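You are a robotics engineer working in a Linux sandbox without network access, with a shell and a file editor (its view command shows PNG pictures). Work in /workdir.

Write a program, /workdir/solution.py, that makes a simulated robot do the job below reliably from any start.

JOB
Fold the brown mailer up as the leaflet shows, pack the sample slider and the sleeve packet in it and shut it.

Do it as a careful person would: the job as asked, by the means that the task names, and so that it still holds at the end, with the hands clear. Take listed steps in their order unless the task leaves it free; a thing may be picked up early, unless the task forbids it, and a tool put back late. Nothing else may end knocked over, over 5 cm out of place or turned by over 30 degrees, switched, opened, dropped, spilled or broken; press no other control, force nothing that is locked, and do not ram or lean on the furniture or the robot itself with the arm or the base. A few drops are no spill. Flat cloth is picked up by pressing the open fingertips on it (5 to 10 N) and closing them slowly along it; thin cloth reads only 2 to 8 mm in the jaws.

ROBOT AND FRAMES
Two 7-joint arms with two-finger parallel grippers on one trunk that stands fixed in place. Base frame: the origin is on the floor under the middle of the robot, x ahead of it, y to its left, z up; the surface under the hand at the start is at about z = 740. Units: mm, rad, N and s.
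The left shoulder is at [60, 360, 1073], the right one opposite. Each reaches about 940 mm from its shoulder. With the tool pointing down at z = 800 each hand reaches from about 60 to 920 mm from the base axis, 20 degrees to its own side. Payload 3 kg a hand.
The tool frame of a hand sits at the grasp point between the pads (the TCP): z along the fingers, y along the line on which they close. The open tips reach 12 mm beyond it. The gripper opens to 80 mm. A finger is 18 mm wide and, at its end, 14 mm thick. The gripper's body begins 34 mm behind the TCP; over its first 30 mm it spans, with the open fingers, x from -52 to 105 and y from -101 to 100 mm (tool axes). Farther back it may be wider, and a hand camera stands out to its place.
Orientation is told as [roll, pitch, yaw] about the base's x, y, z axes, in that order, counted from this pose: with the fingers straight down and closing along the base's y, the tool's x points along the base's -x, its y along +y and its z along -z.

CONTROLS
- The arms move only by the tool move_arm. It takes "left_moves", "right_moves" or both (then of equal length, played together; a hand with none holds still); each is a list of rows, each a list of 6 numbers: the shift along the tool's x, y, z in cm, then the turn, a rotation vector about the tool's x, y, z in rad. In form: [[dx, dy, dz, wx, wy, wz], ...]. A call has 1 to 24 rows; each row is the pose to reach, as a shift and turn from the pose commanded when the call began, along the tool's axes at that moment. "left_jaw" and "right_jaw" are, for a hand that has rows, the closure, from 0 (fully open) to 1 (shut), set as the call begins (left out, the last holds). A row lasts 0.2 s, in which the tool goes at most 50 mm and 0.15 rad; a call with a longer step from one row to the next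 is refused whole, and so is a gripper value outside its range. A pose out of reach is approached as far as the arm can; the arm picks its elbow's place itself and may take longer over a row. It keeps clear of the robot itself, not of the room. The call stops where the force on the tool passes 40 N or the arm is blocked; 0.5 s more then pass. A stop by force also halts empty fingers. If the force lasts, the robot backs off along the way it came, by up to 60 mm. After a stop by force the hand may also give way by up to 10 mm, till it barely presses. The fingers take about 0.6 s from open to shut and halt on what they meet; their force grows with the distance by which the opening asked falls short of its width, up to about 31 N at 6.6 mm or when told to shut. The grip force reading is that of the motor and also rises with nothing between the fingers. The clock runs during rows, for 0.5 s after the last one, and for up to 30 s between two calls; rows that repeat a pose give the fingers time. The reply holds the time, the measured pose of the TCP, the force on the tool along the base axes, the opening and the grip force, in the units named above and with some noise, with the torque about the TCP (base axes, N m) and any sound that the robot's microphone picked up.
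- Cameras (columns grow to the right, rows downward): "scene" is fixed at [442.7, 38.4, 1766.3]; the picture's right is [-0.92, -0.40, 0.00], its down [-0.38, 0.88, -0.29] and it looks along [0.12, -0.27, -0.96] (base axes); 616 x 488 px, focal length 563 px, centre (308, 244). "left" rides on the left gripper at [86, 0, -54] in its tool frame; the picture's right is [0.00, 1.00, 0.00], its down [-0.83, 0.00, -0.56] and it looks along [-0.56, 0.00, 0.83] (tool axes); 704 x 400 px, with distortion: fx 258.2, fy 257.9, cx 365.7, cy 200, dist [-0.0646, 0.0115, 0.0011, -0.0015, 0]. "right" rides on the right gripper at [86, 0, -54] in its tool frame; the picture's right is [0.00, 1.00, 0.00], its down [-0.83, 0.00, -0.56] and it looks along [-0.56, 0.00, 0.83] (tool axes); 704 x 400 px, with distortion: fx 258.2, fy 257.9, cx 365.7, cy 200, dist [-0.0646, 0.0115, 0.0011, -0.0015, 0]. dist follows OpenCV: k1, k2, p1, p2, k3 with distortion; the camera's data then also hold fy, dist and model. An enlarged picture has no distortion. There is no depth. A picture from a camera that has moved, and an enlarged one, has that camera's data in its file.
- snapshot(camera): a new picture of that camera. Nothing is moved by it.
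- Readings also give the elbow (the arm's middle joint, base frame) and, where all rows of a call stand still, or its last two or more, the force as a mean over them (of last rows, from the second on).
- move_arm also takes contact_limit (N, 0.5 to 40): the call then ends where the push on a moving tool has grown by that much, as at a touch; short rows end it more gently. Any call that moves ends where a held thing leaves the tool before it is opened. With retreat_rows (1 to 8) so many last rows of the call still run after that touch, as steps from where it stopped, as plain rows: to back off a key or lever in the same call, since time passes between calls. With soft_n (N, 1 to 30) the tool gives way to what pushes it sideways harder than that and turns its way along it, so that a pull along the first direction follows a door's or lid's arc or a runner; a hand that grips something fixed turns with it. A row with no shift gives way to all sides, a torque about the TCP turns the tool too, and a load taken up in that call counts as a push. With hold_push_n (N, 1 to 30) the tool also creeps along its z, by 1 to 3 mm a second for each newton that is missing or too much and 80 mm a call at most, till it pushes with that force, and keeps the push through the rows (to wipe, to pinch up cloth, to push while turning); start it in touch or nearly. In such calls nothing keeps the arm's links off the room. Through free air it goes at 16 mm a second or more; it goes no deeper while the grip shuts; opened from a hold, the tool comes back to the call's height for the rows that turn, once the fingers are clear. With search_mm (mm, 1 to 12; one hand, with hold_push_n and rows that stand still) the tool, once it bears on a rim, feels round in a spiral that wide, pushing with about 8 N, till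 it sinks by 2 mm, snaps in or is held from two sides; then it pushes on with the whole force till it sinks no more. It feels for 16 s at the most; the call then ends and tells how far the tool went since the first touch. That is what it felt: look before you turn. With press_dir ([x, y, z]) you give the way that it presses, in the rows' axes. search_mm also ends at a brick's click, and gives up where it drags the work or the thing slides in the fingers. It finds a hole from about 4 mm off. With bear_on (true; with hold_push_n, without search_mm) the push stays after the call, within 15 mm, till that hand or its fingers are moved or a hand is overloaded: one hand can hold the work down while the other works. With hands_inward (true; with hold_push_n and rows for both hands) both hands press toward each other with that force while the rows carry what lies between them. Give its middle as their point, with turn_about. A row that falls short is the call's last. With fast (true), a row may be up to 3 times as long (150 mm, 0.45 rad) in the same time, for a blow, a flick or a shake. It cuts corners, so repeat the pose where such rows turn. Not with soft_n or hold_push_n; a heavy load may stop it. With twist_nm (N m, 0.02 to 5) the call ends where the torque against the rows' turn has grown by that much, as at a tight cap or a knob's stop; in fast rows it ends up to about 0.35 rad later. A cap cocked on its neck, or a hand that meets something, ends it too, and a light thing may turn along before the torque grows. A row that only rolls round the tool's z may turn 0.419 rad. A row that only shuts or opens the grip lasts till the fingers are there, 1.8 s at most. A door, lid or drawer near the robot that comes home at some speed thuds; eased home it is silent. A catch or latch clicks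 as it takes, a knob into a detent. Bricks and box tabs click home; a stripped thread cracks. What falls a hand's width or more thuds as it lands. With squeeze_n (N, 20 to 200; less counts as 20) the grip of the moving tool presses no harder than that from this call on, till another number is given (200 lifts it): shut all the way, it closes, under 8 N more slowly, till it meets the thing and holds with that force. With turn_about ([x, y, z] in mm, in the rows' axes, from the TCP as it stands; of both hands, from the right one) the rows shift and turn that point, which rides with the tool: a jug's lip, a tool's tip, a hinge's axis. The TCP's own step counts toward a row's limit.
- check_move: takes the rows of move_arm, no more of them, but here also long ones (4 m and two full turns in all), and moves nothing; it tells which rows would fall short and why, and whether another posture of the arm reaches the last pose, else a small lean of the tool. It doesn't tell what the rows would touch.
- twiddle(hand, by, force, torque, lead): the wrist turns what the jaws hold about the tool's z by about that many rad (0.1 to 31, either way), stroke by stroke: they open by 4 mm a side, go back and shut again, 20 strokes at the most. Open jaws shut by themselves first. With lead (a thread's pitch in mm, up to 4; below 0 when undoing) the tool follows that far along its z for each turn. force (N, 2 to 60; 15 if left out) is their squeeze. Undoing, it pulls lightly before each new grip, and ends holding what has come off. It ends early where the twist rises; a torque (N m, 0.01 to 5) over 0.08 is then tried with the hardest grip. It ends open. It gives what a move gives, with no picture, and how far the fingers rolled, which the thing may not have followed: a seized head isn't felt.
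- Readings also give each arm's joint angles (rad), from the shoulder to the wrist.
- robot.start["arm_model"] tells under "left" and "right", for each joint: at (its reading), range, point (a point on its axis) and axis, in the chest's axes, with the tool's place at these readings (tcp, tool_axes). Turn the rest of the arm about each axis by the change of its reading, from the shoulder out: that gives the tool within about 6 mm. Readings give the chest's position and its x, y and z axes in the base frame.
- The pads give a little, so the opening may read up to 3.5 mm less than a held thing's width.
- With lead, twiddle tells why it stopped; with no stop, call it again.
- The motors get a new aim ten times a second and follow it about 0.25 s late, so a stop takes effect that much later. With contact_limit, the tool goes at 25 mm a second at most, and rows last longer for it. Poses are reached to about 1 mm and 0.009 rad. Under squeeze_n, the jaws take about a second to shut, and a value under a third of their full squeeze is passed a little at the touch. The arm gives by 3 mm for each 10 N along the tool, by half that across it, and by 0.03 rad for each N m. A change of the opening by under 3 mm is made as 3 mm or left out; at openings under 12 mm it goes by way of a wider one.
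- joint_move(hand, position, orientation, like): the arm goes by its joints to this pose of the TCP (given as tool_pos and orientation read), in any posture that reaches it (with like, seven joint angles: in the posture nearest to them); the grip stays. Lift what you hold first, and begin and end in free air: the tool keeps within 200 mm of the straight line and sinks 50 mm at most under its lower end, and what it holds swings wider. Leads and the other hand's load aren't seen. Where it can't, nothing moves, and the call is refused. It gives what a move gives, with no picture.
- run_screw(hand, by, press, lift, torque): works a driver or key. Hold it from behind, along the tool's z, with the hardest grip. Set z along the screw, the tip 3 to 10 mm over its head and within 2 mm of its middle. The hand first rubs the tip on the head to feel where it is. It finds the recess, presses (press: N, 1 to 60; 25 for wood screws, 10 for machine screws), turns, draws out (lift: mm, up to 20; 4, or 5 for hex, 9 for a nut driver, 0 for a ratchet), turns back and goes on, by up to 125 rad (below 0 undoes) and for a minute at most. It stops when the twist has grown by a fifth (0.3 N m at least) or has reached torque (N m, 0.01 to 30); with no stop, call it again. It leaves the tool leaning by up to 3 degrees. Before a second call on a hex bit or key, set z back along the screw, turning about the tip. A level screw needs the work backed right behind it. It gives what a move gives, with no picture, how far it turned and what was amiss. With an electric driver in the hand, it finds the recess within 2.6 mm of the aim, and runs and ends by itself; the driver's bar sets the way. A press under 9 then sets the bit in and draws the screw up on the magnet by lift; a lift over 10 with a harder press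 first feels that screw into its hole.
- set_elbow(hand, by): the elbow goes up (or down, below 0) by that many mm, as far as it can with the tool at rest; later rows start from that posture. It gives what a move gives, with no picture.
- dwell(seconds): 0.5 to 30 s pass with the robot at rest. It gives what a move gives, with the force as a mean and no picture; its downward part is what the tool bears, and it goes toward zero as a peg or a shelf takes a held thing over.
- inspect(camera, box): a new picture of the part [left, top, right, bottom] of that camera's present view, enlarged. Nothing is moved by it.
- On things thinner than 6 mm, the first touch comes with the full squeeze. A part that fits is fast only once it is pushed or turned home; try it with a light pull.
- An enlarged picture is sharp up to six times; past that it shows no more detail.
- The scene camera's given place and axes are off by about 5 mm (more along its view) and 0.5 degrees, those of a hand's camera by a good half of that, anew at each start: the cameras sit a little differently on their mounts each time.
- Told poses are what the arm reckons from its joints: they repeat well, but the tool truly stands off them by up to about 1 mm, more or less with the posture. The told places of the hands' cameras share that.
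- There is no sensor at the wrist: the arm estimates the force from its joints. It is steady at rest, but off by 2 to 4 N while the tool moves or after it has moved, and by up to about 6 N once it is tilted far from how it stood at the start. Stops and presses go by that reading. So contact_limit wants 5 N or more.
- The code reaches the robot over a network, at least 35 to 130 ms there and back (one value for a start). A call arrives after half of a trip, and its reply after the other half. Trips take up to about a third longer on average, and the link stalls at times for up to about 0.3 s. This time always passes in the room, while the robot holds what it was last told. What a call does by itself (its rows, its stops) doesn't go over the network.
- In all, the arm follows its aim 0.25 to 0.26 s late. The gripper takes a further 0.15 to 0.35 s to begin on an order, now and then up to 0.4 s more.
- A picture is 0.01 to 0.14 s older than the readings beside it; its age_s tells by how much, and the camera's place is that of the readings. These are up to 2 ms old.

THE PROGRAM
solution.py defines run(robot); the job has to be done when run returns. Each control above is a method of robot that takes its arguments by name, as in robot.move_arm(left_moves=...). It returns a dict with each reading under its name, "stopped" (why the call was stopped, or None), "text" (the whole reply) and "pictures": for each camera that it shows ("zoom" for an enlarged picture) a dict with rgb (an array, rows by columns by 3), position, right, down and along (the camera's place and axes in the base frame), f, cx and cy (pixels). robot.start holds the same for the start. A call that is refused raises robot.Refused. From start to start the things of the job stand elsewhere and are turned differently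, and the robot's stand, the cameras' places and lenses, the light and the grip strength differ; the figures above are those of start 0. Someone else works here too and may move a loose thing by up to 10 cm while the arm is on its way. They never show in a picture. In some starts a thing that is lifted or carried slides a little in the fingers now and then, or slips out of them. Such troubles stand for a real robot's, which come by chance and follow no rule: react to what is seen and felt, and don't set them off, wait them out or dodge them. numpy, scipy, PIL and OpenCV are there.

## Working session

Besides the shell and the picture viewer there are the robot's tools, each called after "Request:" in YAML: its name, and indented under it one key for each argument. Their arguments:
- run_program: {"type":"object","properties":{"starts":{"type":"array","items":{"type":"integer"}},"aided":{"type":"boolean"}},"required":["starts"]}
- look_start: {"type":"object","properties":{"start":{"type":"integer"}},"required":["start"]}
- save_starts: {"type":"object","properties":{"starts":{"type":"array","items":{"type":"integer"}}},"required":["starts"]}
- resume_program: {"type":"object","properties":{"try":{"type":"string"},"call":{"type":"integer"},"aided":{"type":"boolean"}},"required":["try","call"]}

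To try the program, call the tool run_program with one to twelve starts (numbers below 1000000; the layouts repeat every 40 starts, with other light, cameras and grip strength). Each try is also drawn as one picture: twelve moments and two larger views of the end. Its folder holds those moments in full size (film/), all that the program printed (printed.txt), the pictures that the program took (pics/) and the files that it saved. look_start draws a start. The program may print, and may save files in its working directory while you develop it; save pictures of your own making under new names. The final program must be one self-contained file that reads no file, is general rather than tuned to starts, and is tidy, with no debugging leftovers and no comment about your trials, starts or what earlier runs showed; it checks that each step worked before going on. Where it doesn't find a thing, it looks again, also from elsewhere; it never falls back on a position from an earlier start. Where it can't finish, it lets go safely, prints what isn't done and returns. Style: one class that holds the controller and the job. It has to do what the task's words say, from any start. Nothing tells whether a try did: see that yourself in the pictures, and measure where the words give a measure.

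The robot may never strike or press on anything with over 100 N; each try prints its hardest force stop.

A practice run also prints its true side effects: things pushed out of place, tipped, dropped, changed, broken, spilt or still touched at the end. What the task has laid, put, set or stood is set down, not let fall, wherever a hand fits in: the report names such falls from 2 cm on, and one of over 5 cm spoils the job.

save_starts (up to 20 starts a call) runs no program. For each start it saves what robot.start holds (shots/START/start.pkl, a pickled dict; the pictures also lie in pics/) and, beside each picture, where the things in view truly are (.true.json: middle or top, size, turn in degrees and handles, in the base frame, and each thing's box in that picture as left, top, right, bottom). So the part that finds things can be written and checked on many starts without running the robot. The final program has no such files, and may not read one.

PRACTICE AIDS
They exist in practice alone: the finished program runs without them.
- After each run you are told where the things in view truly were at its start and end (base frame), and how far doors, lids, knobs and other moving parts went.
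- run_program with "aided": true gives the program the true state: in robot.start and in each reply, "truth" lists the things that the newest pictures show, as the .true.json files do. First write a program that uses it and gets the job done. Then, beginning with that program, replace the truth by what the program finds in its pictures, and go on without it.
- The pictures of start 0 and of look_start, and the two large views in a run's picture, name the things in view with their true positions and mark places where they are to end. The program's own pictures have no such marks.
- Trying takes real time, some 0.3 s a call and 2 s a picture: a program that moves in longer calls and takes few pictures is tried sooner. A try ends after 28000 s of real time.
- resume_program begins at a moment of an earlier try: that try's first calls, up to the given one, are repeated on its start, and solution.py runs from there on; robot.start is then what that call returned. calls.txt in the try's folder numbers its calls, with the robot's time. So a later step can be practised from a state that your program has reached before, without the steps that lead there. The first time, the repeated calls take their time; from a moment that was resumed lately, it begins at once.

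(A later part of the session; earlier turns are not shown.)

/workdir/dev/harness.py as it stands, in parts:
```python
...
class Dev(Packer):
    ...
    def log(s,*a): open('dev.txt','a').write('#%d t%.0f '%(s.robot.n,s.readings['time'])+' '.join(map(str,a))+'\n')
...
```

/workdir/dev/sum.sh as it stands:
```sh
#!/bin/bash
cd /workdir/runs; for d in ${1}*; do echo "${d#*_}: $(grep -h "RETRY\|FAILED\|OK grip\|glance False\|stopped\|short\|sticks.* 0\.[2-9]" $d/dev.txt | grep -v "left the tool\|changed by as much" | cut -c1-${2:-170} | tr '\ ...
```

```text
truly, at the start (base frame, mm): brown mailer middle [501.0, -9.0, 741.0], turned -67.0 degrees; sample slider middle [704.0, 226.0, 749.0], turned -17.0 degrees; brown mailer inside top [505.0, -7.0, 743.0], turned -67.0 degrees; sleeve packet middle [563.0, -329.0, 749.0], turned -31.0 degrees; brown mailer right inner wall middle [578.0, -187.0, 741.0], turned to 0.0 degrees (shut 90.0, open 0.0); brown mailer right front ear middle [469.0, -147.0, 741.0], turned to -0.0 degrees (shut 90.0, open 0.0); brown mailer right wall top middle [565.0, -155.0, 741.0], turned to 0.0 degrees (shut 90.0, open 0.0); brown mailer left lid wing middle [615.0, 155.0, 741.0], turned to 0.0 degrees (shut 90.0, open 0.0); brown mailer right outer wall middle [551.0, -123.0, 741.0], turned to -0.0 degrees (shut 90.0, open 0.0); brown mailer left back ear middle [533.0, 129.0, 741.0], turned to 0.0 degrees (shut 90.0, open 0.0); brown mailer left inner wall middle [424.0, 169.0, 741.0], turned to 0.0 degrees (shut 90.0, open 0.0); brown mailer left wall top middle [437.0, 138.0, 741.0], turned to 0.0 degrees (shut 90.0, open 0.0); brown mailer right back ear middle [623.0, -80.0, 741.0], turned to 0.0 degrees (shut 90.0, open 0.0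); brown mailer left outer wall middle [451.0, 106.0, 741.0], turned to -0.0 degrees (shut 90.0, open 0.0); brown mailer lid middle [656.0, 59.0, 741.0], turned to -0.0 degrees (shut 90.0, open 0.0); brown mailer front wall middle [423.0, -43.0, 741.0], turned to 0.0 degrees (shut 90.0, open 0.0)
truly, at the end (base frame, mm): sleeve packet middle [563.0, -328.0, 749.0], turned -31.0 degrees; brown mailer right wall top middle [399.0, 5.0, 805.0], turned to 81.4 degrees (shut 90.0, open 0.0); brown mailer lid middle [490.0, 4.0, 803.0], turned to 91.0 degrees (shut 90.0, open 0.0); brown mailer front wall middle [490.0, 58.0, 773.0], turned to 89.4 degrees (shut 90.0, open 0.0); brown mailer tuck flap middle [490.0, 55.0, 773.0], turned to 88.6 degrees (shut 90.0, open 0.0); brown mailer back wall middle [489.0, -49.0, 773.0], turned to 90.9 degrees (shut 90.0, open 0.0); brown mailer right lid wing middle [408.0, 4.0, 780.0], turned to 90.2 degrees (shut 90.0, open 0.0); brown mailer right inner wall middle [403.0, 5.0, 775.0], turned to 97.8 degrees (shut 90.0, open 0.0); brown mailer right outer wall middle [396.0, 5.0, 773.0], turned to 89.6 degrees (shut 90.0, open 0.0); brown mailer left wall top middle [580.0, 3.0, 805.0], turned to 87.4 degrees (shut 90.0, open 0.0); brown mailer left inner wall middle [576.0, 3.0, 774.0], turned to 91.9 degrees (shut 90.0, open 0.0); brown mailer left outer wall middle [583.0, 3.0, 773.0], turned to 89.6 degrees (shut 90.0, open 0.0)
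truly, parts that move: brown mailer right inner wall turns from 90 (shut) to 0 (open) degrees: 0 at the start, 0 to 110.7 on the way, 97.8 at the end; brown mailer right front ear turns from 90 (shut) to 0 (open) degrees: -0 at the start, -0 to 155.6 on the way, 89.5 at the end; brown mailer right wall top turns from 90 (shut) to 0 (open) degrees: 0 at the start, 0 to 83.2 on the way, 81.4 at the end; brown mailer left lid wing turns from 90 (shut) to 0 (open) degrees: 0 at the start, -0.1 to 159 on the way, 91 at the end; brown mailer right outer wall turns from 90 (shut) to 0 (open) degrees: -0 at the start, -2.7 to 90.3 on the way, 89.6 at the end; brown mailer left back ear turns from 90 (shut) to 0 (open) degrees: 0 at the start, 0 to 159.9 on the way, 89.5 at the end; brown mailer left inner wall turns from 90 (shut) to 0 (open) degrees: 0 at the start, 0 to 108.1 on the way, 91.9 at the end; brown mailer left wall top turns from 90 (shut) to 0 (open) degrees: 0 at the start, 0 to 98.8 on the way, 87.4 at the end
OK

start 21: the program ran to its end; ended at 796 s after 414 calls; force stops 0; side effects: none; picture: runs/073_start21/film.png
truly, at the start (base frame, mm): brown mailer middle [429.0, -72.0, 741.0], turned -116.0 degrees; sample slider middle [658.0, 209.0, 749.0], turned 116.0 degrees; brown mailer inside top [433.0, -73.0, 743.0], turned -116.0 degrees; sleeve packet middle [459.0, -354.0, 749.0], turned 114.0 degrees; brown mailer left inner wall middle [515.0, 102.0, 741.0], turned to 0.0 degrees (shut 90.0, open 0.0); brown mailer left wall top middle [500.0, 72.0, 741.0], turned to 0.0 degrees (shut 90.0, open 0.0); brown mailer left outer wall middle [484.0, 40.0, 741.0], turned to -0.0 degrees (shut 90.0, open 0.0); brown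 mailer left back ear middle [555.0, -7.0, 741.0], turned to 0.0 degrees (shut 90.0, open 0.0); brown mailer right lid wing middle [535.0, -241.0, 741.0], turned to 0.0 degrees (shut 90.0, open 0.0); brown mailer right back ear middle [454.0, -211.0, 741.0], turned to 0.0 degrees (shut 90.0, open 0.0); brown mailer left front ear middle [404.0, 67.0, 741.0], turned to -0.0 degrees (shut 90.0, open 0.0); brown mailer left lid wing middle [628.0, -52.0, 741.0], turned to 0.0 degrees (shut 90.0, open 0.0); brown mailer right inner wall middle [344.0, -246.0, 741.0], turned to 0.0 degrees (shut 90.0, open 0.0); brown mailer lid middle [581.0, -146.0, 741.0], turned to -0.0 degrees (shut 90.0, open 0.0); leaflet middle [850.0, -41.0, 873.0], turned -93.0 degrees; brown mailer right wall top middle [359.0, -215.0, 741.0], turned to 0.0 degrees (shut 90.0, open 0.0)
truly, at the end (base frame, mm): brown mailer right wall top middle [397.0, 6.0, 805.0], turned to 80.8 degrees (shut 90.0, open 0.0); brown mailer lid middle [487.0, 6.0, 802.0], turned to 91.4 degrees (shut 90.0, open 0.0); brown mailer front wall middle [486.0, 61.0, 773.0], turned to 89.5 degrees (shut 90.0, open 0.0); brown mailer tuck flap middle [486.0, 57.0, 772.0], turned to 88.2 degrees (shut 90.0, open 0.0); brown mailer back wall middle [487.0, -47.0, 773.0], turned to 90.9 degrees (shut 90.0, open 0.0); brown mailer right lid wing middle [405.0, 4.0, 779.0], turned to 91.5 degrees (shut 90.0, open 0.0); brown mailer right outer wall middle [393.0, 6.0, 773.0], turned to 89.6 degrees (shut 90.0, open 0.0); brown mailer left wall top middle [577.0, 7.0, 805.0], turned to 85.6 degrees (shut 90.0, open 0.0); brown mailer left inner wall middle [573.0, 7.0, 774.0], turned to 93.8 degrees (shut 90.0, open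 0.0); brown mailer left outer wall middle [580.0, 7.0, 773.0], turned to 89.6 degrees (shut 90.0, open 0.0)
truly, parts that move: brown mailer left inner wall turns from 90 (shut) to 0 (open) degrees: 0 at the start, 0 to 109.5 on the way, 93.8 at the end; brown mailer left wall top turns from 90 (shut) to 0 (open) degrees: 0 at the start, 0 to 99 on the way, 85.6 at the end; brown mailer left outer wall turns from 90 (shut) to 0 (open) degrees: -0 at the start, -0 to 90.3 on the way, 89.6 at the end; brown mailer left back ear turns from 90 (shut) to 0 (open) degrees: 0 at the start, 0 to 160.8 on the way, 89.5 at the end; brown mailer right lid wing turns from 90 (shut) to 0 (open) degrees: 0 at the start, -1.4 to 159.1 on the way, 91.5 at the end; brown mailer right back ear turns from 90 (shut) to 0 (open) degrees: 0 at the start, -0.4 to 161 on the way, 89.5 at the end; brown mailer left front ear turns from 90 (shut) to 0 (open) degrees: -0 at the start, -0 to 157.4 on the way, 89.5 at the end; brown mailer left lid wing turns from 90 (shut) to 0 (open) degrees: 0 at the start, -0.3 to 157.3 on the way, 89.8 at the end
OK

start 22: the program ran to its end; ended at 638 s after 315 calls; force stops 0; side effects: sample box front is still touched; picture: runs/073_start22/film.png
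truly, at the start (base frame, mm): brown mailer middle [472.0, -113.0, 741.0], turned -117.0 degrees; sample slider middle [589.0, 154.0, 749.0], turned 118.0 degrees; brown mailer inside top [476.0, -115.0, 743.0], turned -117.0 degrees; sleeve packet middle [526.0, -429.0, 749.0], turned 9.0 degrees; brown mailer left inner wall middle [560.0, 60.0, 741.0], turned to 0.0 degrees (shut 90.0, open 0.0); brown mailer left wall top middle [545.0, 30.0, 741.0], turned to 0.0 degrees (shut 90.0, open 0.0); brown mailer left outer wall middle [529.0, -1.0, 741.0], turned to -0.0 degrees (shut 90.0, open 0.0); brown mailer right lid wing middle [576.0, -284.0, 741.0], turned to 0.0 degrees (shut 90.0, open 0.0); brown mailer left back ear middle [599.0, -50.0, 741.0], turned to 0.0 degrees (shut 90.0, open 0.0); leaflet middle [893.0, -42.0, 873.0], turned -83.0 degrees; brown mailer right back ear middle [496.0, -252.0, 741.0], turned to 0.0 degrees (shut 90.0, open 0.0); brown mailer left lid wing middle [671.0, -96.0, 741.0], turned to 0.0 degrees (shut 90.0, open 0.0); brown mailer left front ear middle [449.0, 27.0, 741.0], turned to -0.0 degrees (shut 90.0, open 0.0); brown mailer right wall top middle [400.0, -255.0, 741.0], turned to 0.0 degrees (shut 90.0, open 0.0); brown mailer right inner wall middle [384.0, -286.0, 741.0], turned to 0.0 degrees (shut 90.0, open 0.0); brown mailer right outer wall middle [416.0, -224.0, 741.0], turned to -0.0 degrees (shut 90.0, open 0.0)
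truly, at the end (base frame, mm): brown mailer middle [427.0, -1.0, 742.0], turned -90.0 degrees; sample slider middle [643.0, 256.0, 749.0], turned 118.0 degrees; brown mailer inside top [431.0, -1.0, 743.0], turned -90.0 degrees; sleeve packet middle [526.0, -429.0, 749.0], turned 9.0 degrees; brown mailer left front ear middle [398.0, 89.0, 771.0], turned to 90.3 degrees (shut 90.0, open 0.0); brown mailer front wall middle [374.0, -1.0, 773.0], turned to 91.8 degrees (shut 90.0, open 0.0); brown mailer left outer wall middle [427.0, 124.0, 742.0], turned to 0.4 degrees (shut 90.0, open 0.0); brown mailer left back ear middle [464.0, 92.0, 776.0], turned to 82.5 degrees (shut 90.0, open 0.0); brown mailer left wall top middle [427.0, 159.0, 742.0], turned to -0.0 degrees (shut 90.0, open 0.0); brown mailer back wall middle [487.0, -1.0, 773.0], turned to 79.1 degrees (shut 90.0, open 0.0); brown mailer left inner wall middle [428.0, 193.0, 742.0], turned to -0.0 degrees (shut 90.0, open 0.0); brown mailer left lid wing middle [502.0, 104.0, 855.0], turned to -0.5 degrees (shut 90.0, open 0.0); brown mailer right front ear middle [398.0, -92.0, 771.0], turned to 87.7 degrees (shut 90.0, open 0.0); brown mailer lid middle [502.0, -1.0, 855.0], turned to 1.4 degrees (shut 90.0, open 0.0); brown mailer right back ear middle [464.0, -90.0, 776.0], turned to 91.2 degrees (shut 90.0, open 0.0); brown mailer right outer wall middle [427.0, -116.0, 764.0], turned to 45.7 degrees (shut 90.0, open 0.0)
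truly, parts that move: brown mailer left inner wall turns from 90 (shut) to 0 (open) degrees: 0 at the start, 0 to 0 on the way, -0 at the end; brown mailer left wall top turns from 90 (shut) to 0 (open) degrees: 0 at the start, 0 to 0 on the way, -0 at the end; brown mailer left outer wall turns from 90 (shut) to 0 (open) degrees: -0 at the start, -0 to 7.5 on the way, 0.4 at the end; brown mailer right lid wing turns from 90 (shut) to 0 (open) degrees: 0 at the start, -1.4 to 16.4 on the way, 3.7 at the end; brown mailer left back ear turns from 90 (shut) to 0 (open) degrees: 0 at the start, -0.2 to 160.7 on the way, 82.5 at the end; brown mailer right back ear turns from 90 (shut) to 0 (open) degrees: 0 at the start, -0.5 to 160.4 on the way, 91.2 at the end; brown mailer left lid wing turns from 90 (shut) to 0 (open) degrees: 0 at the start, -0.7 to 0.2 on the way, -0.5 at the end; brown mailer left front ear turns from 90 (shut) to 0 (open) degrees: -0 at the start, -0.6 to 158.7 on the way, 90.3 at the end
Trying again: the back wall does not stay upright.
Trying again: the back wall does not stay upright.
FAILED Setback('the back wall does not stay upright') at square_up:981

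start 23: the program ran to its end; ended at 902 s after 476 calls; force stops 1, the hardest at 40 N; side effects: none; picture: runs/073_start23/film.png
truly, at the start (base frame, mm): brown mailer middle [472.0, 43.0, 741.0], turned -62.0 degrees; sample slider middle [603.0, 332.0, 749.0], turned -159.0 degrees; brown mailer inside top [475.0, 45.0, 743.0], turned -62.0 degrees; sleeve packet middle [409.0, -205.0, 749.0], turned -125.0 degrees; brown mailer left back ear middle [493.0, 183.0, 741.0], turned to 0.0 degrees (shut 90.0, open 0.0); brown mailer left lid wing middle [573.0, 215.0, 741.0], turned to 0.0 degrees (shut 90.0, open 0.0); brown mailer left wall top middle [397.0, 184.0, 741.0], turned to 0.0 degrees (shut 90.0, open 0.0); brown mailer left inner wall middle [381.0, 215.0, 741.0], turned to 0.0 degrees (shut 90.0, open 0.0); brown mailer left outer wall middle [414.0, 154.0, 741.0], turned to -0.0 degrees (shut 90.0, open 0.0); brown mailer back wall middle [548.0, 83.0, 741.0], turned to -0.0 degrees (shut 90.0, open 0.0); brown mailer lid middle [622.0, 122.0, 741.0], turned to -0.0 degrees (shut 90.0, open 0.0); brown mailer left front ear middle [344.0, 104.0, 741.0], turned to -0.0 degrees (shut 90.0, open 0.0); brown mailer right inner wall middle [562.0, -129.0, 741.0], turned to 0.0 degrees (shut 90.0, open 0.0); brown mailer right wall top middle [546.0, -98.0, 741.0], turned to 0.0 degrees (shut 90.0, open 0.0); brown mailer tuck flap middle [693.0, 159.0, 741.0], turned to -0.0 degrees (shut 90.0, open 0.0); brown mailer right outer wall middle [530.0, -68.0, 741.0], turned to -0.0 degrees (shut 90.0, open 0.0)
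truly, at the end (base frame, mm): brown mailer right wall top middle [399.0, 4.0, 805.0], turned to 87.7 degrees (shut 90.0, open 0.0); brown mailer lid middle [490.0, 3.0, 803.0], turned to 91.2 degrees (shut 90.0, open 0.0); brown mailer front wall middle [490.0, 58.0, 773.0], turned to 89.5 degrees (shut 90.0, open 0.0); brown mailer tuck flap middle [490.0, 55.0, 773.0], turned to 88.4 degrees (shut 90.0, open 0.0); brown mailer back wall middle [490.0, -50.0, 773.0], turned to 90.9 degrees (shut 90.0, open 0.0); brown mailer right lid wing middle [408.0, 3.0, 779.0], turned to 91.9 degrees (shut 90.0, open 0.0); brown mailer right outer wall middle [396.0, 4.0, 773.0], turned to 89.6 degrees (shut 90.0, open 0.0); brown mailer left wall top middle [580.0, 4.0, 805.0], turned to 88.6 degrees (shut 90.0, open 0.0); brown mailer left inner wall middle [576.0, 4.0, 774.0], turned to 90.8 degrees (shut 90.0, open 0.0); brown mailer left outer wall middle [583.0, 4.0, 773.0], turned to 89.6 degrees (shut 90.0, open 0.0)
truly, parts that move: brown mailer left back ear turns from 90 (shut) to 0 (open) degrees: 0 at the start, 0 to 159.5 on the way, 89.5 at the end; brown mailer left lid wing turns from 90 (shut) to 0 (open) degrees: 0 at the start, 0 to 161.4 on the way, 91.3 at the end; brown mailer left wall top turns from 90 (shut) to 0 (open) degrees: 0 at the start, 0 to 98.9 on the way, 88.6 at the end; brown mailer left inner wall turns from 90 (shut) to 0 (open) degrees: 0 at the start, 0 to 105.8 on the way, 90.8 at the end; brown mailer left outer wall turns from 90 (shut) to 0 (open) degrees: -0 at the start, -0 to 90.5 on the way, 89.6 at the end; brown mailer back wall turns from 90 (shut) to 0 (open) degrees: -0 at the start, -0 to 137.6 on the way, 90.9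 at the end; brown mailer lid turns from 90 (shut) to 0 (open) degrees: -0 at the start, -4.8 to 91.2 on the way, 91.2 at the end; brown mailer left front ear turns from 90 (shut) to 0 (open) degrees: -0 at the start, -0 to 160 on the way, 89.5 at the end
Trying again: the slider slipped out of the fingers.
Trying again: the packet slipped out of the fingers.
OK

start 26: the program ran to its end; ended at 821 s after 425 calls; force stops 0; side effects: none; picture: runs/073_start26/film.png
truly, at the start (base frame, mm): brown mailer middle [494.0, -28.0, 741.0], turned -77.0 degrees; sample slider middle [571.0, 285.0, 749.0], turned 44.0 degrees; brown mailer inside top [498.0, -27.0, 743.0], turned -77.0 degrees; sleeve packet middle [681.0, -280.0, 749.0], turned 118.0 degrees; brown mailer right inner wall middle [538.0, -217.0, 741.0], turned to 0.0 degrees (shut 90.0, open 0.0); brown mailer right wall top middle [530.0, -183.0, 741.0], turned to 0.0 degrees (shut 90.0, open 0.0); brown mailer right outer wall middle [522.0, -149.0, 741.0], turned to -0.0 degrees (shut 90.0, open 0.0); brown mailer right back ear middle [601.0, -120.0, 741.0], turned to 0.0 degrees (shut 90.0, open 0.0); brown mailer left inner wall middle [450.0, 161.0, 741.0], turned to 0.0 degrees (shut 90.0, open 0.0); brown mailer left wall top middle [458.0, 128.0, 741.0], turned to 0.0 degrees (shut 90.0, open 0.0); brown mailer right lid wing middle [683.0, -92.0, 741.0], turned to 0.0 degrees (shut 90.0, open 0.0); brown mailer right front ear middle [438.0, -158.0, 741.0], turned to -0.0 degrees (shut 90.0, open 0.0); brown mailer left back ear middle [550.0, 102.0, 741.0], turned to 0.0 degrees (shut 90.0, open 0.0); brown mailer left outer wall middle [466.0, 94.0, 741.0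], turned to -0.0 degrees (shut 90.0, open 0.0); brown mailer left lid wing middle [635.0, 113.0, 741.0], turned to 0.0 degrees (shut 90.0, open 0.0); brown mailer back wall middle [577.0, -8.0, 741.0], turned to -0.0 degrees (shut 90.0, open 0.0)
truly, at the end (base frame, mm): brown mailer right wall top middle [401.0, 3.0, 805.0], turned to 81.4 degrees (shut 90.0, open 0.0); brown mailer lid middle [491.0, 3.0, 803.0], turned to 90.8 degrees (shut 90.0, open 0.0); brown mailer front wall middle [490.0, 58.0, 773.0], turned to 89.6 degrees (shut 90.0, open 0.0); brown mailer tuck flap middle [490.0, 55.0, 773.0], turned to 88.8 degrees (shut 90.0, open 0.0); brown mailer back wall middle [491.0, -50.0, 773.0], turned to 90.8 degrees (shut 90.0, open 0.0); brown mailer right lid wing middle [409.0, 2.0, 780.0], turned to 90.4 degrees (shut 90.0, open 0.0); brown mailer right outer wall middle [397.0, 3.0, 773.0], turned to 89.6 degrees (shut 90.0, open 0.0); brown mailer left wall top middle [581.0, 4.0, 805.0], turned to 87.1 degrees (shut 90.0, open 0.0); brown mailer left inner wall middle [577.0, 4.0, 774.0], turned to 92.2 degrees (shut 90.0, open 0.0); brown mailer left outer wall middle [584.0, 4.0, 773.0], turned to 89.6 degrees (shut 90.0, open 0.0)
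truly, parts that move: brown mailer right inner wall turns from 90 (shut) to 0 (open) degrees: 0 at the start, 0 to 110.5 on the way, 97.9 at the end; brown mailer right wall top turns from 90 (shut) to 0 (open) degrees: 0 at the start, 0 to 86.4 on the way, 81.4 at the end; brown mailer right outer wall turns from 90 (shut) to 0 (open) degrees: -0 at the start, -2.6 to 90.4 on the way, 89.6 at the end; brown mailer right back ear turns from 90 (shut) to 0 (open) degrees: 0 at the start, -0.3 to 161.2 on the way, 89.5 at the end; brown mailer left inner wall turns from 90 (shut) to 0 (open) degrees: 0 at the start, 0 to 107.1 on the way, 92.2 at the end; brown mailer left wall top turns from 90 (shut) to 0 (open) degrees: 0 at the start, 0 to 98.9 on the way, 87.1 at the end; brown mailer right lid wing turns from 90 (shut) to 0 (open) degrees: 0 at the start, -1.3 to 158 on the way, 90.4 at the end; brown mailer right front ear turns from 90 (shut) to 0 (open) degrees: -0 at the start, -0 to 153.8 on the way, 89.5 at the end
OK

start 27: the program ran to its end; ended at 769 s after 406 calls; force stops 0; side effects: none; picture: runs/073_start27/film.png
truly, at the start (base frame, mm): brown mailer middle [490.0, -129.0, 741.0], turned -93.0 degrees; sample slider middle [643.0, 282.0, 749.0], turned -47.0 degrees; brown mailer inside top [494.0, -129.0, 743.0], turned -93.0 degrees; sleeve packet middle [437.0, -466.0, 749.0], turned 171.0 degrees; brown mailer left inner wall middle [499.0, 65.0, 741.0], turned to 0.0 degrees (shut 90.0, open 0.0); brown mailer left wall top middle [497.0, 31.0, 741.0], turned to 0.0 degrees (shut 90.0, open 0.0); brown mailer left outer wall middle [496.0, -4.0, 741.0], turned to -0.0 degrees (shut 90.0, open 0.0);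 brown mailer left front ear middle [411.0, -11.0, 741.0], turned to -0.0 degrees (shut 90.0, open 0.0); brown mailer left back ear middle [579.0, -19.0, 741.0], turned to 0.0 degrees (shut 90.0, open 0.0); brown mailer right front ear middle [401.0, -238.0, 741.0], turned to -0.0 degrees (shut 90.0, open 0.0); brown mailer right wall top middle [483.0, -288.0, 741.0], turned to 0.0 degrees (shut 90.0, open 0.0); brown mailer right outer wall middle [484.0, -254.0, 741.0], turned to -0.0 degrees (shut 90.0, open 0.0); brown mailer right inner wall middle [481.0, -323.0, 741.0], turned to 0.0 degrees (shut 90.0, open 0.0); brown mailer right back ear middle [569.0, -246.0, 741.0], turned to 0.0 degrees (shut 90.0, open 0.0); brown mailer front wall middle [405.0, -125.0, 741.0], turned to 0.0 degrees (shut 90.0, open 0.0); brown mailer left lid wing middle [664.0, -31.0, 741.0], turned to 0.0 degrees (shut 90.0, open 0.0)
truly, at the end (base frame, mm): brown mailer right wall top middle [398.0, 7.0, 805.0], turned to 79.1 degrees (shut 90.0, open 0.0); brown mailer lid middle [488.0, 5.0, 802.0], turned to 91.4 degrees (shut 90.0, open 0.0); brown mailer front wall middle [489.0, 60.0, 773.0], turned to 89.4 degrees (shut 90.0, open 0.0); brown mailer tuck flap middle [489.0, 57.0, 772.0], turned to 88.2 degrees (shut 90.0, open 0.0); brown mailer back wall middle [487.0, -48.0, 773.0], turned to 91.0 degrees (shut 90.0, open 0.0); brown mailer right lid wing middle [406.0, 5.0, 779.0], turned to 91.1 degrees (shut 90.0, open 0.0); brown mailer right inner wall middle [401.0, 7.0, 775.0], turned to 100.2 degrees (shut 90.0, open 0.0); brown mailer right outer wall middle [394.0, 7.0, 773.0], turned to 89.7 degrees (shut 90.0, open 0.0); brown mailer left wall top middle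 [578.0, 4.0, 805.0], turned to 88.0 degrees (shut 90.0, open 0.0); brown mailer left inner wall middle [574.0, 4.0, 774.0], turned to 91.4 degrees (shut 90.0, open 0.0); brown mailer left outer wall middle [581.0, 4.0, 773.0], turned to 89.6 degrees (shut 90.0, open 0.0)
truly, parts that move: brown mailer left inner wall turns from 90 (shut) to 0 (open) degrees: 0 at the start, 0 to 107.1 on the way, 91.4 at the end; brown mailer left wall top turns from 90 (shut) to 0 (open) degrees: 0 at the start, 0 to 99.1 on the way, 88 at the end; brown mailer left outer wall turns from 90 (shut) to 0 (open) degrees: -0 at the start, -0 to 90.4 on the way, 89.6 at the end; brown mailer left front ear turns from 90 (shut) to 0 (open) degrees: -0 at the start, -0 to 158 on the way, 89.5 at the end; brown mailer left back ear turns from 90 (shut) to 0 (open) degrees: 0 at the start, 0 to 160.1 on the way, 89.5 at the end; brown mailer right front ear turns from 90 (shut) to 0 (open) degrees: -0 at the start, -0 to 153.7 on the way, 89.5 at the end; brown mailer right wall top turns from 90 (shut) to 0 (open) degrees: 0 at the start, 0 to 81 on the way, 79.1 at the end; brown mailer right outer wall turns from 90 (shut) to 0 (open) degrees: -0 at the start, -2.6 to 90.4 on the way, 89.7 at the end
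OK
```

```bash
cd /workdir; dev/sum.sh 073 200; echo; tail -22 runs/073_start22/dev.txt | cut -c1-220; echo; grep -n "pack\|pick\|glance" runs/073_start19/dev.txt | cut -c1-200; echo; tail -8 runs/073_start17/dev.txt | cut -c1-200; tail -5 runs/073_start17/calls.txt | cut -c1-400
```

```text
start0: #422 t800 OK grip 31.8 edge 388.0| clicks@#198 #250  tuck=89 lid=91 S[-35, 2, 11, -90] P[35, -1, 11, 89]
start10: #437 t858 OK grip 42.6 edge 390.0| clicks@#215 #266  tuck=88 lid=91 S[-35, 3, 11, -89] P[35, 2, 11, -90]
start12: #461 t888 OK grip 34.5 edge 390.0| clicks@#242 #291  lid=92 tuck=88 S[-37, 2, 11, -89] P[35, 2, 11, -90]
start15: #405 t780 OK grip 27.5 edge 438.0| clicks@#182 #235  lid=91 tuck=88 S[-34, 2, 11, -90] P[34, 3, 11, -89]
start17: #372 t706 FAILED Refused('it found no way there; nothing moved') at shut:1137 > back_up:1104 > approach:257 > swing_arm:216 > call:67 > _answer:53 grip 26 true-est(-0.1 -0.8 z1 -0.3) | clicks@#181 #235  
start19: #382 t760 OK grip 26.7 edge 390.0| clicks@#178 #230  lid=91 tuck=89 S[-34, 1, 11, -89] P[-79, 331, 8, -30]
start21: #414 t796 OK grip 38.9 edge 288.0| clicks@#193 #244  lid=91 back=91 front=90 tuck=88 S[-34, 2, 11, -89] P[33, 3, 11, -89]
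start22: #213 t432 RETRY Setback('the back wall does not stay upright') at square_up:981 true-est(0.9 -0.4 z2 -0.0) Lbe=82 back=80 front=92|#264 t534 RETRY Setback('the back wall does not stay upright') at square_up:981 true-est(0.5 -0.8 z2 0.0) Rwing=3|#315 t638 FAILED Setback('the back wall does not stay upright') at square_up:981 grip 44 true-est(0.5 -0.5 z2 -0.3) | clicks@ 
start23: #248 t484   ! stopped in row 2 (right hand): the force on the tool passed its limit at 40 N (the readings are from after the stop); the commanded pose is now the measured one|#282 t538 RETRY Setback('the slider slipped out of the fingers') at pack:715 > carry:708 true-est(-0.5 -0.6 z1 0.4) |#336 t622 RETRY Setback('the packet slipped out of the fingers') at pack:715 > carry:708 true-est(-0.4 -0.6 z1 0.4) |#476 t902 OK grip 23.8 edge 294.0| clicks@#195 #251  lid=91 tuck=88 S[-33, 2, 11, -90] P[36, 2, 11, -90]
start26: #425 t821 OK grip 41.6 edge 342.0| clicks@#193 #245  lid=91 tuck=89 S[-35, 1, 11, -89] P[35, 1, 11, -89]
start27: #406 t769 OK grip 37.6 edge 342.0| clicks@#180 #232  back=91 lid=91 tuck=88 S[-35, 0, 11, -89] P[35, 0, 11, -90]
start39: #412 t813 OK grip 41.9 edge 291.0| clicks@#190 #242  lid=91 tuck=88 S[-35, 4, 11, -90] P[35, 3, 11, -90]

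#20 t36 calibrate  true-est(3.2 -2.6 z1 -0.1) 
#29 t53 pick_up slider true-est(1.3 -0.8 z1 -0.1) 
#51 t83 herd 0 true-est(-77.3 -97.5 z2 26.0) 
#80 t134 raise_front front~2(0) sh1.00 true-est(0.6 1.1 z2 0.3) front=89
#100 t181 raise_back back~68(69) sh0.72 true-est(-2.2 -0.5 z2 0.2) back=69
#109 t204     sticks left front ear 0.02
#120 t236 fold_earsL Lbe~91(92) sh0.72 true-est(-2.5 -0.5 z2 0.1) Lbe=92 Lfe=91
#134 t258 hand_overL  sh0.73 true-est(1.1 -1.1 z2 -0.1) front=84
#143 t282     sticks right front ear 0.00
#154 t313 fold_earsR Rbe~91(92) sh0.74 true-est(1.1 -1.3 z2 0.2) Rbe=92 Rfe=88
#168 t338 raise_sideR Router~46(46) sh0.75 true-est(1.3 -1.1 z2 0.1) Router=46
#213 t432 RETRY Setback('the back wall does not stay upright') at square_up:981 true-est(0.9 -0.4 z2 -0.0) Lbe=82 back=80 front=92
#264 t534 RETRY Setback('the back wall does not stay upright') at square_up:981 true-est(0.5 -0.8 z2 0.0) Rwing=3
#315 t638 FAILED Setback('the back wall does not stay upright') at square_up:981 grip 44 true-est(0.5 -0.5 z2 -0.3) 

20:#261 t510 pick_up slider true-est(-1.3 -0.5 z1 0.2) 
21:#263 t513     glance True 0.97 true-est(-1.3 -0.5 z1 0.2) 
22:#275 t535 packslider Ltop~81(88) Linner~99(92) sh0.96 true-est(-1.6 -0.7 z1 0.2)  S[-33, 3, 11, -90] P[327, 87, 8, 58]
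23:#277 t535 packpacket  true-est(-1.6 -0.7 z1 0.2)  S[-33, 3, 11, -90] P[327, 87, 8, 58]

#279 t528 packslider Rtop~81(86) Rinner~99(93) Ltop~81(88) Linner~99(91) sh0.98 true-est(-0.6 1.0 z1 -0.6)  S[-34, -1, 11, -90] P[376, 126, 8, 45]
#287 t541 pick_up packet true-est(-0.6 1.0 z1 -0.6) 
#289 t543     glance True 0.97 true-est(-0.6 1.0 z1 -0.6) 
#301 t565 packpacket Rtop~81(86) Rinner~99(93) Ltop~81(88) Linner~99(91) sh0.98 true-est(0.5 0.6 z1 -0.6)  S[-35, 0, 11, -90] P[33, 3, 11, -89]
#327 t616 fold_wingL Rtop~81(86) Rinner~99(93) Lwing~91(92) Ltop~81(88) Linner~99(91) sh0.99 true-est(0.2 0.5 z1 0.1) Lwing=92
#353 t669 fold_wingR Rwing~87(92) Rtop~81(86) Rinner~99(93) Ltop~81(88) Linner~99(91) sh0.84 true-est(-0.1 1.0 z1 -0.3) Rwing=92
#371 t704 turn_boxL Rtop~81(86) Rinner~99(93) Ltop~81(88) Linner~99(91) sh0.99 true-est(-0.1 -0.8 z1 -0.3) 
#372 t706 FAILED Refused('it found no way there; nothing moved') at shut:1137 > back_up:1104 > approach:257 > swing_arm:216 > call:67 > _answer:53 grip 26 true-est(-0.1 -0.8 z1 -0.3) 
368 699.2 s move_arm
369 702.8 s joint_move
370 703.6 s move_arm
371 703.7 s snapshot
372 706.3 s move_arm
```

```bash
cd /workdir; cat dev/t5.py dev/tchk.py dev/lg.py; cat dev/arm.py | head -60
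```

```text
from tchk import *
import types
src=open('job.py').read()
for r in sorted(glob.glob('../runs/072*')+glob.glob('../runs/071*')):
    if 'OK grip' not in open(r+'/dev.txt').read(): continue
    V=load(r);H=[i for i,v in enumerate(V) if v['holder']];W=V[H[-1]+1:-6];out=[]
    for v in W:
        if not(1050<v['view']['position'][2]<1130): continue
        c=ctl(v);origin,axes=c.frame();view=v['view']
        level = np.stack(np.meshgrid(np.arange(-76, 77, 2), np.arange(-32, 45, 2), [21]), -1)[:, :, 0] @ axes.T + origin
        blue, brown = (c.sample(c.presence(view, name), c.project(view, level), 1.0) > 0.5 for name in ("slider", "mailer"))
        t=(round(4*np.sum(~brown&blue)/100),round(4*np.sum(~brown&~blue)/100))
        if t not in out: out.append(t)
    print(r[-7:],*['%d/%d'%t for t in out])
import sys,pickle,glob,numpy as np
from PIL import Image
exec(open('head.py').read()+open('ctl.py').read()+open('see.py').read()+open('job.py').read())
def load(d):
    V=pickle.load(open(d+'/views.pkl','rb'))
    F=[f for f in sorted(glob.glob(d+'/pics/*.png')) if '/000_' not in f]
    assert len(F)==len(V),(len(F),len(V))
    for v,f in zip(V,F):
        v['view']['rgb']=np.array(Image.open(f).convert('RGB'));v['f']=f
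    return V
def ctl(v):
    c=Packer.__new__(Packer);c.mount=dict(v['mount']);c.balance=v['balance'];c.edge=v['edge'];c.things={'mailer':dict(v['state'])};return c
import sys,json,glob,numpy as np
d=sorted(glob.glob(f'/workdir/runs/{sys.argv[1]}'))[-1];a,b=int(sys.argv[2]),int(sys.argv[3]);keys=sys.argv[4:]
for l in open(d+'/log.txt'):
    r=json.loads(l)
    if a<=r['n']<=b:
        f=lambda k:np.round(r[k]).astype(int).tolist()
        print(r['n'],'L',f('left_tool_pos'),f('left_wrist_force'),'%.1f'%r['left_finger_gap'],'R',f('right_tool_pos'),f('right_wrist_force'),'%.1f'%r['right_finger_gap'],*[r['truth'].get(k.replace('_',' ')) for k in keys])
class Arm:
    def __init__(s,model,chest):
        s.m={k:np.array(v,float) for k,v in model.items()};s.chest=np.array(chest,float)
    def fk(s,q):
        m=s.m;R=np.eye(3);t=s.chest.copy();P=[];A=[]
        for p,a,d in zip(m['point'],m['axis'],q-m['at']):
            P.append(R@p+t);A.append(R@a);Q=Rot.from_rotvec(a*d).as_matrix();t=t+R@(p-Q@p);R=R@Q
        return np.array(P),np.array(A),R@m['tcp']+t,R@m['tool_axes'].T
    def ik(s,p,R,q,fix=None,n=60):
        q=np.array(q,float);lo,hi=s.m['range'].T
        for _ in range(n):
            P,A,t,T=s.fk(q);e=np.r_[(p-t)/300,Rot.from_matrix(R@T.T).as_rotvec()]
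            if np.abs(e).max()<1e-3: return q
            J=np.vstack([np.cross(A,t-P).T/300,A.T])
            if fix is not None: J[:,fix]=0
            d=J.T@np.linalg.solve(J@J.T+1e-3*np.eye(6),e);q=np.clip(q+d*min(1,.4/np.abs(d).max()),lo,hi)
        return None
```

```bash
cd /workdir; python dev/lg.py 073_start22 168 200 back left_back_ear front right_wing lid | cut -c1-200; echo; python dev/lg.py 073_start21 160 180 back left_back_ear front right_wing lid | cut -c1-200; for s in 17 15 21 22 23; do python - <<P
import json
L=[json.loads(l) for l in open('/workdir/runs/073_start$s/log.txt')]
import re
n=[int(re.match(r'#(\d+)',l)[1]) for l in open('/workdir/runs/073_start$s/dev.txt') if 'turn_boxL' in l]
if n:
  for r in L:
    if n[0]<=r['n']<=n[0]+2: print($s,r['n'],r['right_tool_pos'],r['right_orientation'],r['right_joint angles'],r['left_tool_pos'])
P
done
```

```text
169 L [370, 70, 771] [-2, -2, 10] 2.5 R [349, -178, 1090] [2, -1, 0] 79.6 68.4 91.5 84.2 None 0.2
170 L [370, 70, 771] [-3, -1, 10] 2.5 R [430, -291, 960] [0, 0, 0] 79.6 68.4 91.5 84.2 None 0.2
171 L [370, 70, 771] [-4, -2, 11] 2.5 R [430, -291, 960] [1, 0, 0] 79.6 68.4 91.5 84.2 None 0.2
172 L [370, 70, 771] [-2, -4, 9] 2.5 R [517, -198, 877] [0, 0, 0] 79.6 68.4 91.5 84.2 0.3 None
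173 L [370, 70, 771] [-2, -2, 8] 2.5 R [434, -120, 878] [1, 0, 1] 79.8 None 91.5 84.3 1.8 1.6
174 L [373, 70, 771] [-2, -2, 8] 2.5 R [434, -120, 878] [1, -1, 1] 79.8 None 91.5 91.6 1.9 1.6
175 L [373, 70, 771] [-2, 1, 11] 2.5 R [434, -120, 878] [1, -1, 1] 79.8 None 91.5 91.8 1.8 1.6
176 L [373, 70, 771] [-2, 0, 11] 2.5 R [502, -199, 878] [1, 0, 0] 79.6 85.6 89.7 91.5 -1.4 None
177 L [373, 70, 771] [-1, -1, 11] 2.5 R [430, -291, 960] [2, 0, 0] 79.6 85.4 89.1 91.5 None -1.2
178 L [373, 70, 771] [0, 0, 10] 2.5 R [349, -180, 1090] [2, 0, 0] 79.6 85.3 88.3 91.5 None -1.2
179 L [373, 70, 771] [-2, 1, 13] 2.5 R [350, -180, 1090] [2, 0, 0] 79.6 85.2 88.1 91.5 None -1.2
181 L [370, 70, 771] [1, -3, 11] 2.5 R [350, -180, 1090] [2, -1, -1] 79.6 79.6 87.7 84.2 None -1.2
182 L [370, 70, 771] [-2, -2, 13] 2.5 R [429, -292, 960] [2, 1, 0] 79.6 79.5 87.7 84.2 None -1.2
183 L [370, 70, 771] [-3, -1, 12] 2.5 R [430, -291, 960] [2, -1, 0] 79.6 79.4 87.7 84.2 None -1.2
184 L [370, 70, 771] [-2, -2, 12] 2.5 R [517, -199, 878] [1, 0, 0] 79.6 79.4 87.7 84.2 -1.4 None
185 L [370, 70, 771] [-2, -1, 13] 2.5 R [429, -121, 878] [3, -1, 0] 79.8 None 87.7 84.6 4.9 4.3
186 L [374, 70, 771] [0, -3, 12] 2.5 R [429, -121, 878] [4, -1, 0] 79.8 None 87.7 91.3 6.6 3.9
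187 L [374, 70, 771] [1, -2, 13] 2.5 R [502, -199, 877] [0, 1, 0] 79.6 84.4 85.8 91.5 -1.3 None
188 L [374, 70, 771] [0, -2, 12] 2.5 R [430, -291, 960] [1, -1, 0] 79.6 84.3 85.6 91.5 None -1.1
189 L [374, 70, 771] [0, -3, 11] 2.5 R [350, -180, 1090] [1, 0, -1] 79.6 84.3 85.5 91.5 None -1.1
190 L [374, 70, 771] [0, -3, 12] 2.5 R [350, -180, 1090] [2, -1, -1] 79.6 84.3 85.5 91.5 None -1.1
192 L [371, 71, 771] [4, -1, 13] 2.5 R [350, -180, 1090] [2, 0, 0] 79.6 79.5 85.4 84.2 None -1.1
193 L [370, 71, 771] [3, -2, 12] 2.5 R [430, -292, 960] [1, 1, -1] 79.6 79.5 85.4 84.1 None -1.1
194 L [370, 70, 771] [2, -3, 13] 2.5 R [430, -291, 960] [1, 0, 0] 79.6 79.4 85.4 84.1 None -1.1
195 L [370, 70, 771] [2, -3, 13] 2.5 R [518, -198, 877] [2, 0, 0] 79.6 79.4 85.4 84.2 -1.3 None
196 L [370, 70, 771] [2, -3, 12] 2.5 R [425, -121, 878] [2, 0, 0] 79.8 None 85.4 85.0 6.4 5.5
197 L [373, 70, 771] [-1, -2, 12] 2.5 R [425, -120, 878] [3, 0, 0] 79.8 92.0 85.4 91.0 11.3 None
198 L [374, 70, 771] [0, -1, 12] 2.5 R [502, -198, 878] [2, 0, 0] 79.6 84.6 84.9 91.7 -1.3 None
199 L [374, 70, 771] [3, -1, 10] 2.5 R [430, -291, 960] [1, 0, 0] 79.6 84.6 84.7 91.7 None -1.2
200 L [374, 70, 771] [1, -2, 11] 2.5 R [350, -179, 1090] [0, -1, -1] 79.6 84.6 84.4 91.7 None -1.2

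160 L [374, 74, 771] [-2, 2, 10] 2.5 R [424, -181, 791] [4, 2, -5] 80.0 None 91.6 84.6 0.2 None
161 L [374, 74, 771] [-2, 0, 12] 2.5 R [428, -62, 887] [4, 0, -3] 80.0 None 91.6 84.6 0.2 -0.0
162 L [374, 74, 771] [-2, 0, 12] 2.5 R [428, -62, 887] [4, 0, -3] 80.0 None 91.6 84.6 0.2 -0.0
163 L [374, 74, 772] [-2, 0, 11] 2.5 R [424, -216, 905] [4, 2, -3] 80.0 69.6 91.6 84.5 0.2 None
164 L [374, 74, 772] [-3, 1, 12] 2.5 R [430, -289, 960] [4, 2, -5] 80.0 69.6 91.6 84.5 None -0.0
165 L [374, 74, 772] [0, -1, 11] 2.5 R [350, -178, 1090] [4, 2, -3] 80.0 69.6 91.6 84.3 None -0.0
166 L [374, 74, 772] [0, 0, 11] 2.5 R [350, -178, 1090] [4, 2, -3] 80.0 69.6 91.6 84.3 None -0.0
168 L [374, 74, 772] [0, -1, 11] 2.5 R [350, -178, 1090] [4, 2, -3] 80.0 69.6 91.6 84.2 None -0.0
169 L [374, 74, 772] [0, 0, 11] 2.5 R [430, -291, 960] [4, 1, -1] 80.0 69.6 91.6 84.3 None -0.0
170 L [374, 74, 772] [-2, -1, 12] 2.5 R [430, -291, 960] [2, 2, -5] 80.0 69.6 91.6 84.3 None -0.0
171 L [374, 74, 771] [-2, -1, 12] 2.5 R [514, -200, 878] [3, 0, -6] 80.0 69.6 91.6 84.3 0.2 None
172 L [374, 74, 771] [0, 1, 11] 2.5 R [432, -120, 878] [3, 2, -4] 80.0 None 91.6 84.4 1.4 1.2
173 L [378, 74, 772] [-3, 0, 12] 2.5 R [433, -121, 877] [3, 2, -4] 80.0 None 91.6 91.7 1.9 1.3
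174 L [378, 74, 772] [-2, 1, 14] 2.5 R [433, -121, 877] [3, 2, -4] 80.0 None 91.6 91.7 1.9 1.3
175 L [378, 74, 772] [-2, 1, 13] 2.5 R [499, -200, 877] [3, 2, -6] 80.0 87.0 92.4 91.4 -1.4 None
176 L [378, 74, 772] [-4, 2, 15] 2.5 R [430, -290, 960] [3, 3, -5] 80.0 87.0 92.4 91.4 None -1.3
177 L [378, 74, 772] [-3, 1, 14] 2.5 R [350, -180, 1090] [4, 1, -3] 80.0 87.0 92.4 91.3 None -1.3
178 L [378, 74, 772] [-3, 1, 14] 2.5 R [350, -180, 1090] [4, 1, -3] 80.0 87.0 92.4 91.3 None -1.3
180 L [378, 74, 772] [-3, 1, 14] 2.5 R [430, -291, 960] [2, 1, -2] 80.0 87.0 92.3 91.3 None -1.3
17 372 [489.3, -289.4, 959.6] [0.005, -0.361, 1.152] [0.367, -0.218, -0.262, 2.677, 0.51, 0.552, -1.468] [410.3, 178.8, 1090.4]
15 371 [520.4, -290.4, 959.7] [0.003, -0.365, 1.152] [0.363, -0.126, -0.265, 2.58, 0.546, 0.571, -1.501] [441.1, 179.4, 1089.7]
15 372 [521.0, -290.4, 960.3] [0.014, 1.292, -1.564] [-1.429, 0.545, 1.22, 2.393, 0.874, 1.086, 0.752] [441.1, 179.0, 1089.8]
21 380 [487.7, -287.1, 960.2] [0.004, -0.363, 1.156] [0.391, -0.223, -0.281, 2.684, 0.503, 0.546, -1.461] [410.0, 179.2, 1089.9]
21 381 [487.3, -286.6, 960.6] [-0.007, 1.292, -1.581] [-1.555, 0.48, 1.316, 2.492, 0.911, 1.107, 0.709] [410.3, 179.1, 1089.9]
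23 442 [491.4, -289.9, 959.7] [0.004, -0.361, 1.152] [0.372, -0.215, -0.269, 2.676, 0.506, 0.55, -1.466] [410.8, 178.7, 1089.6]
23 443 [491.2, -289.8, 959.8] [0.009, 1.29, -1.567] [-1.543, 0.485, 1.3, 2.48, 0.904, 1.107, 0.709] [410.6, 179.1, 1089.6]
```

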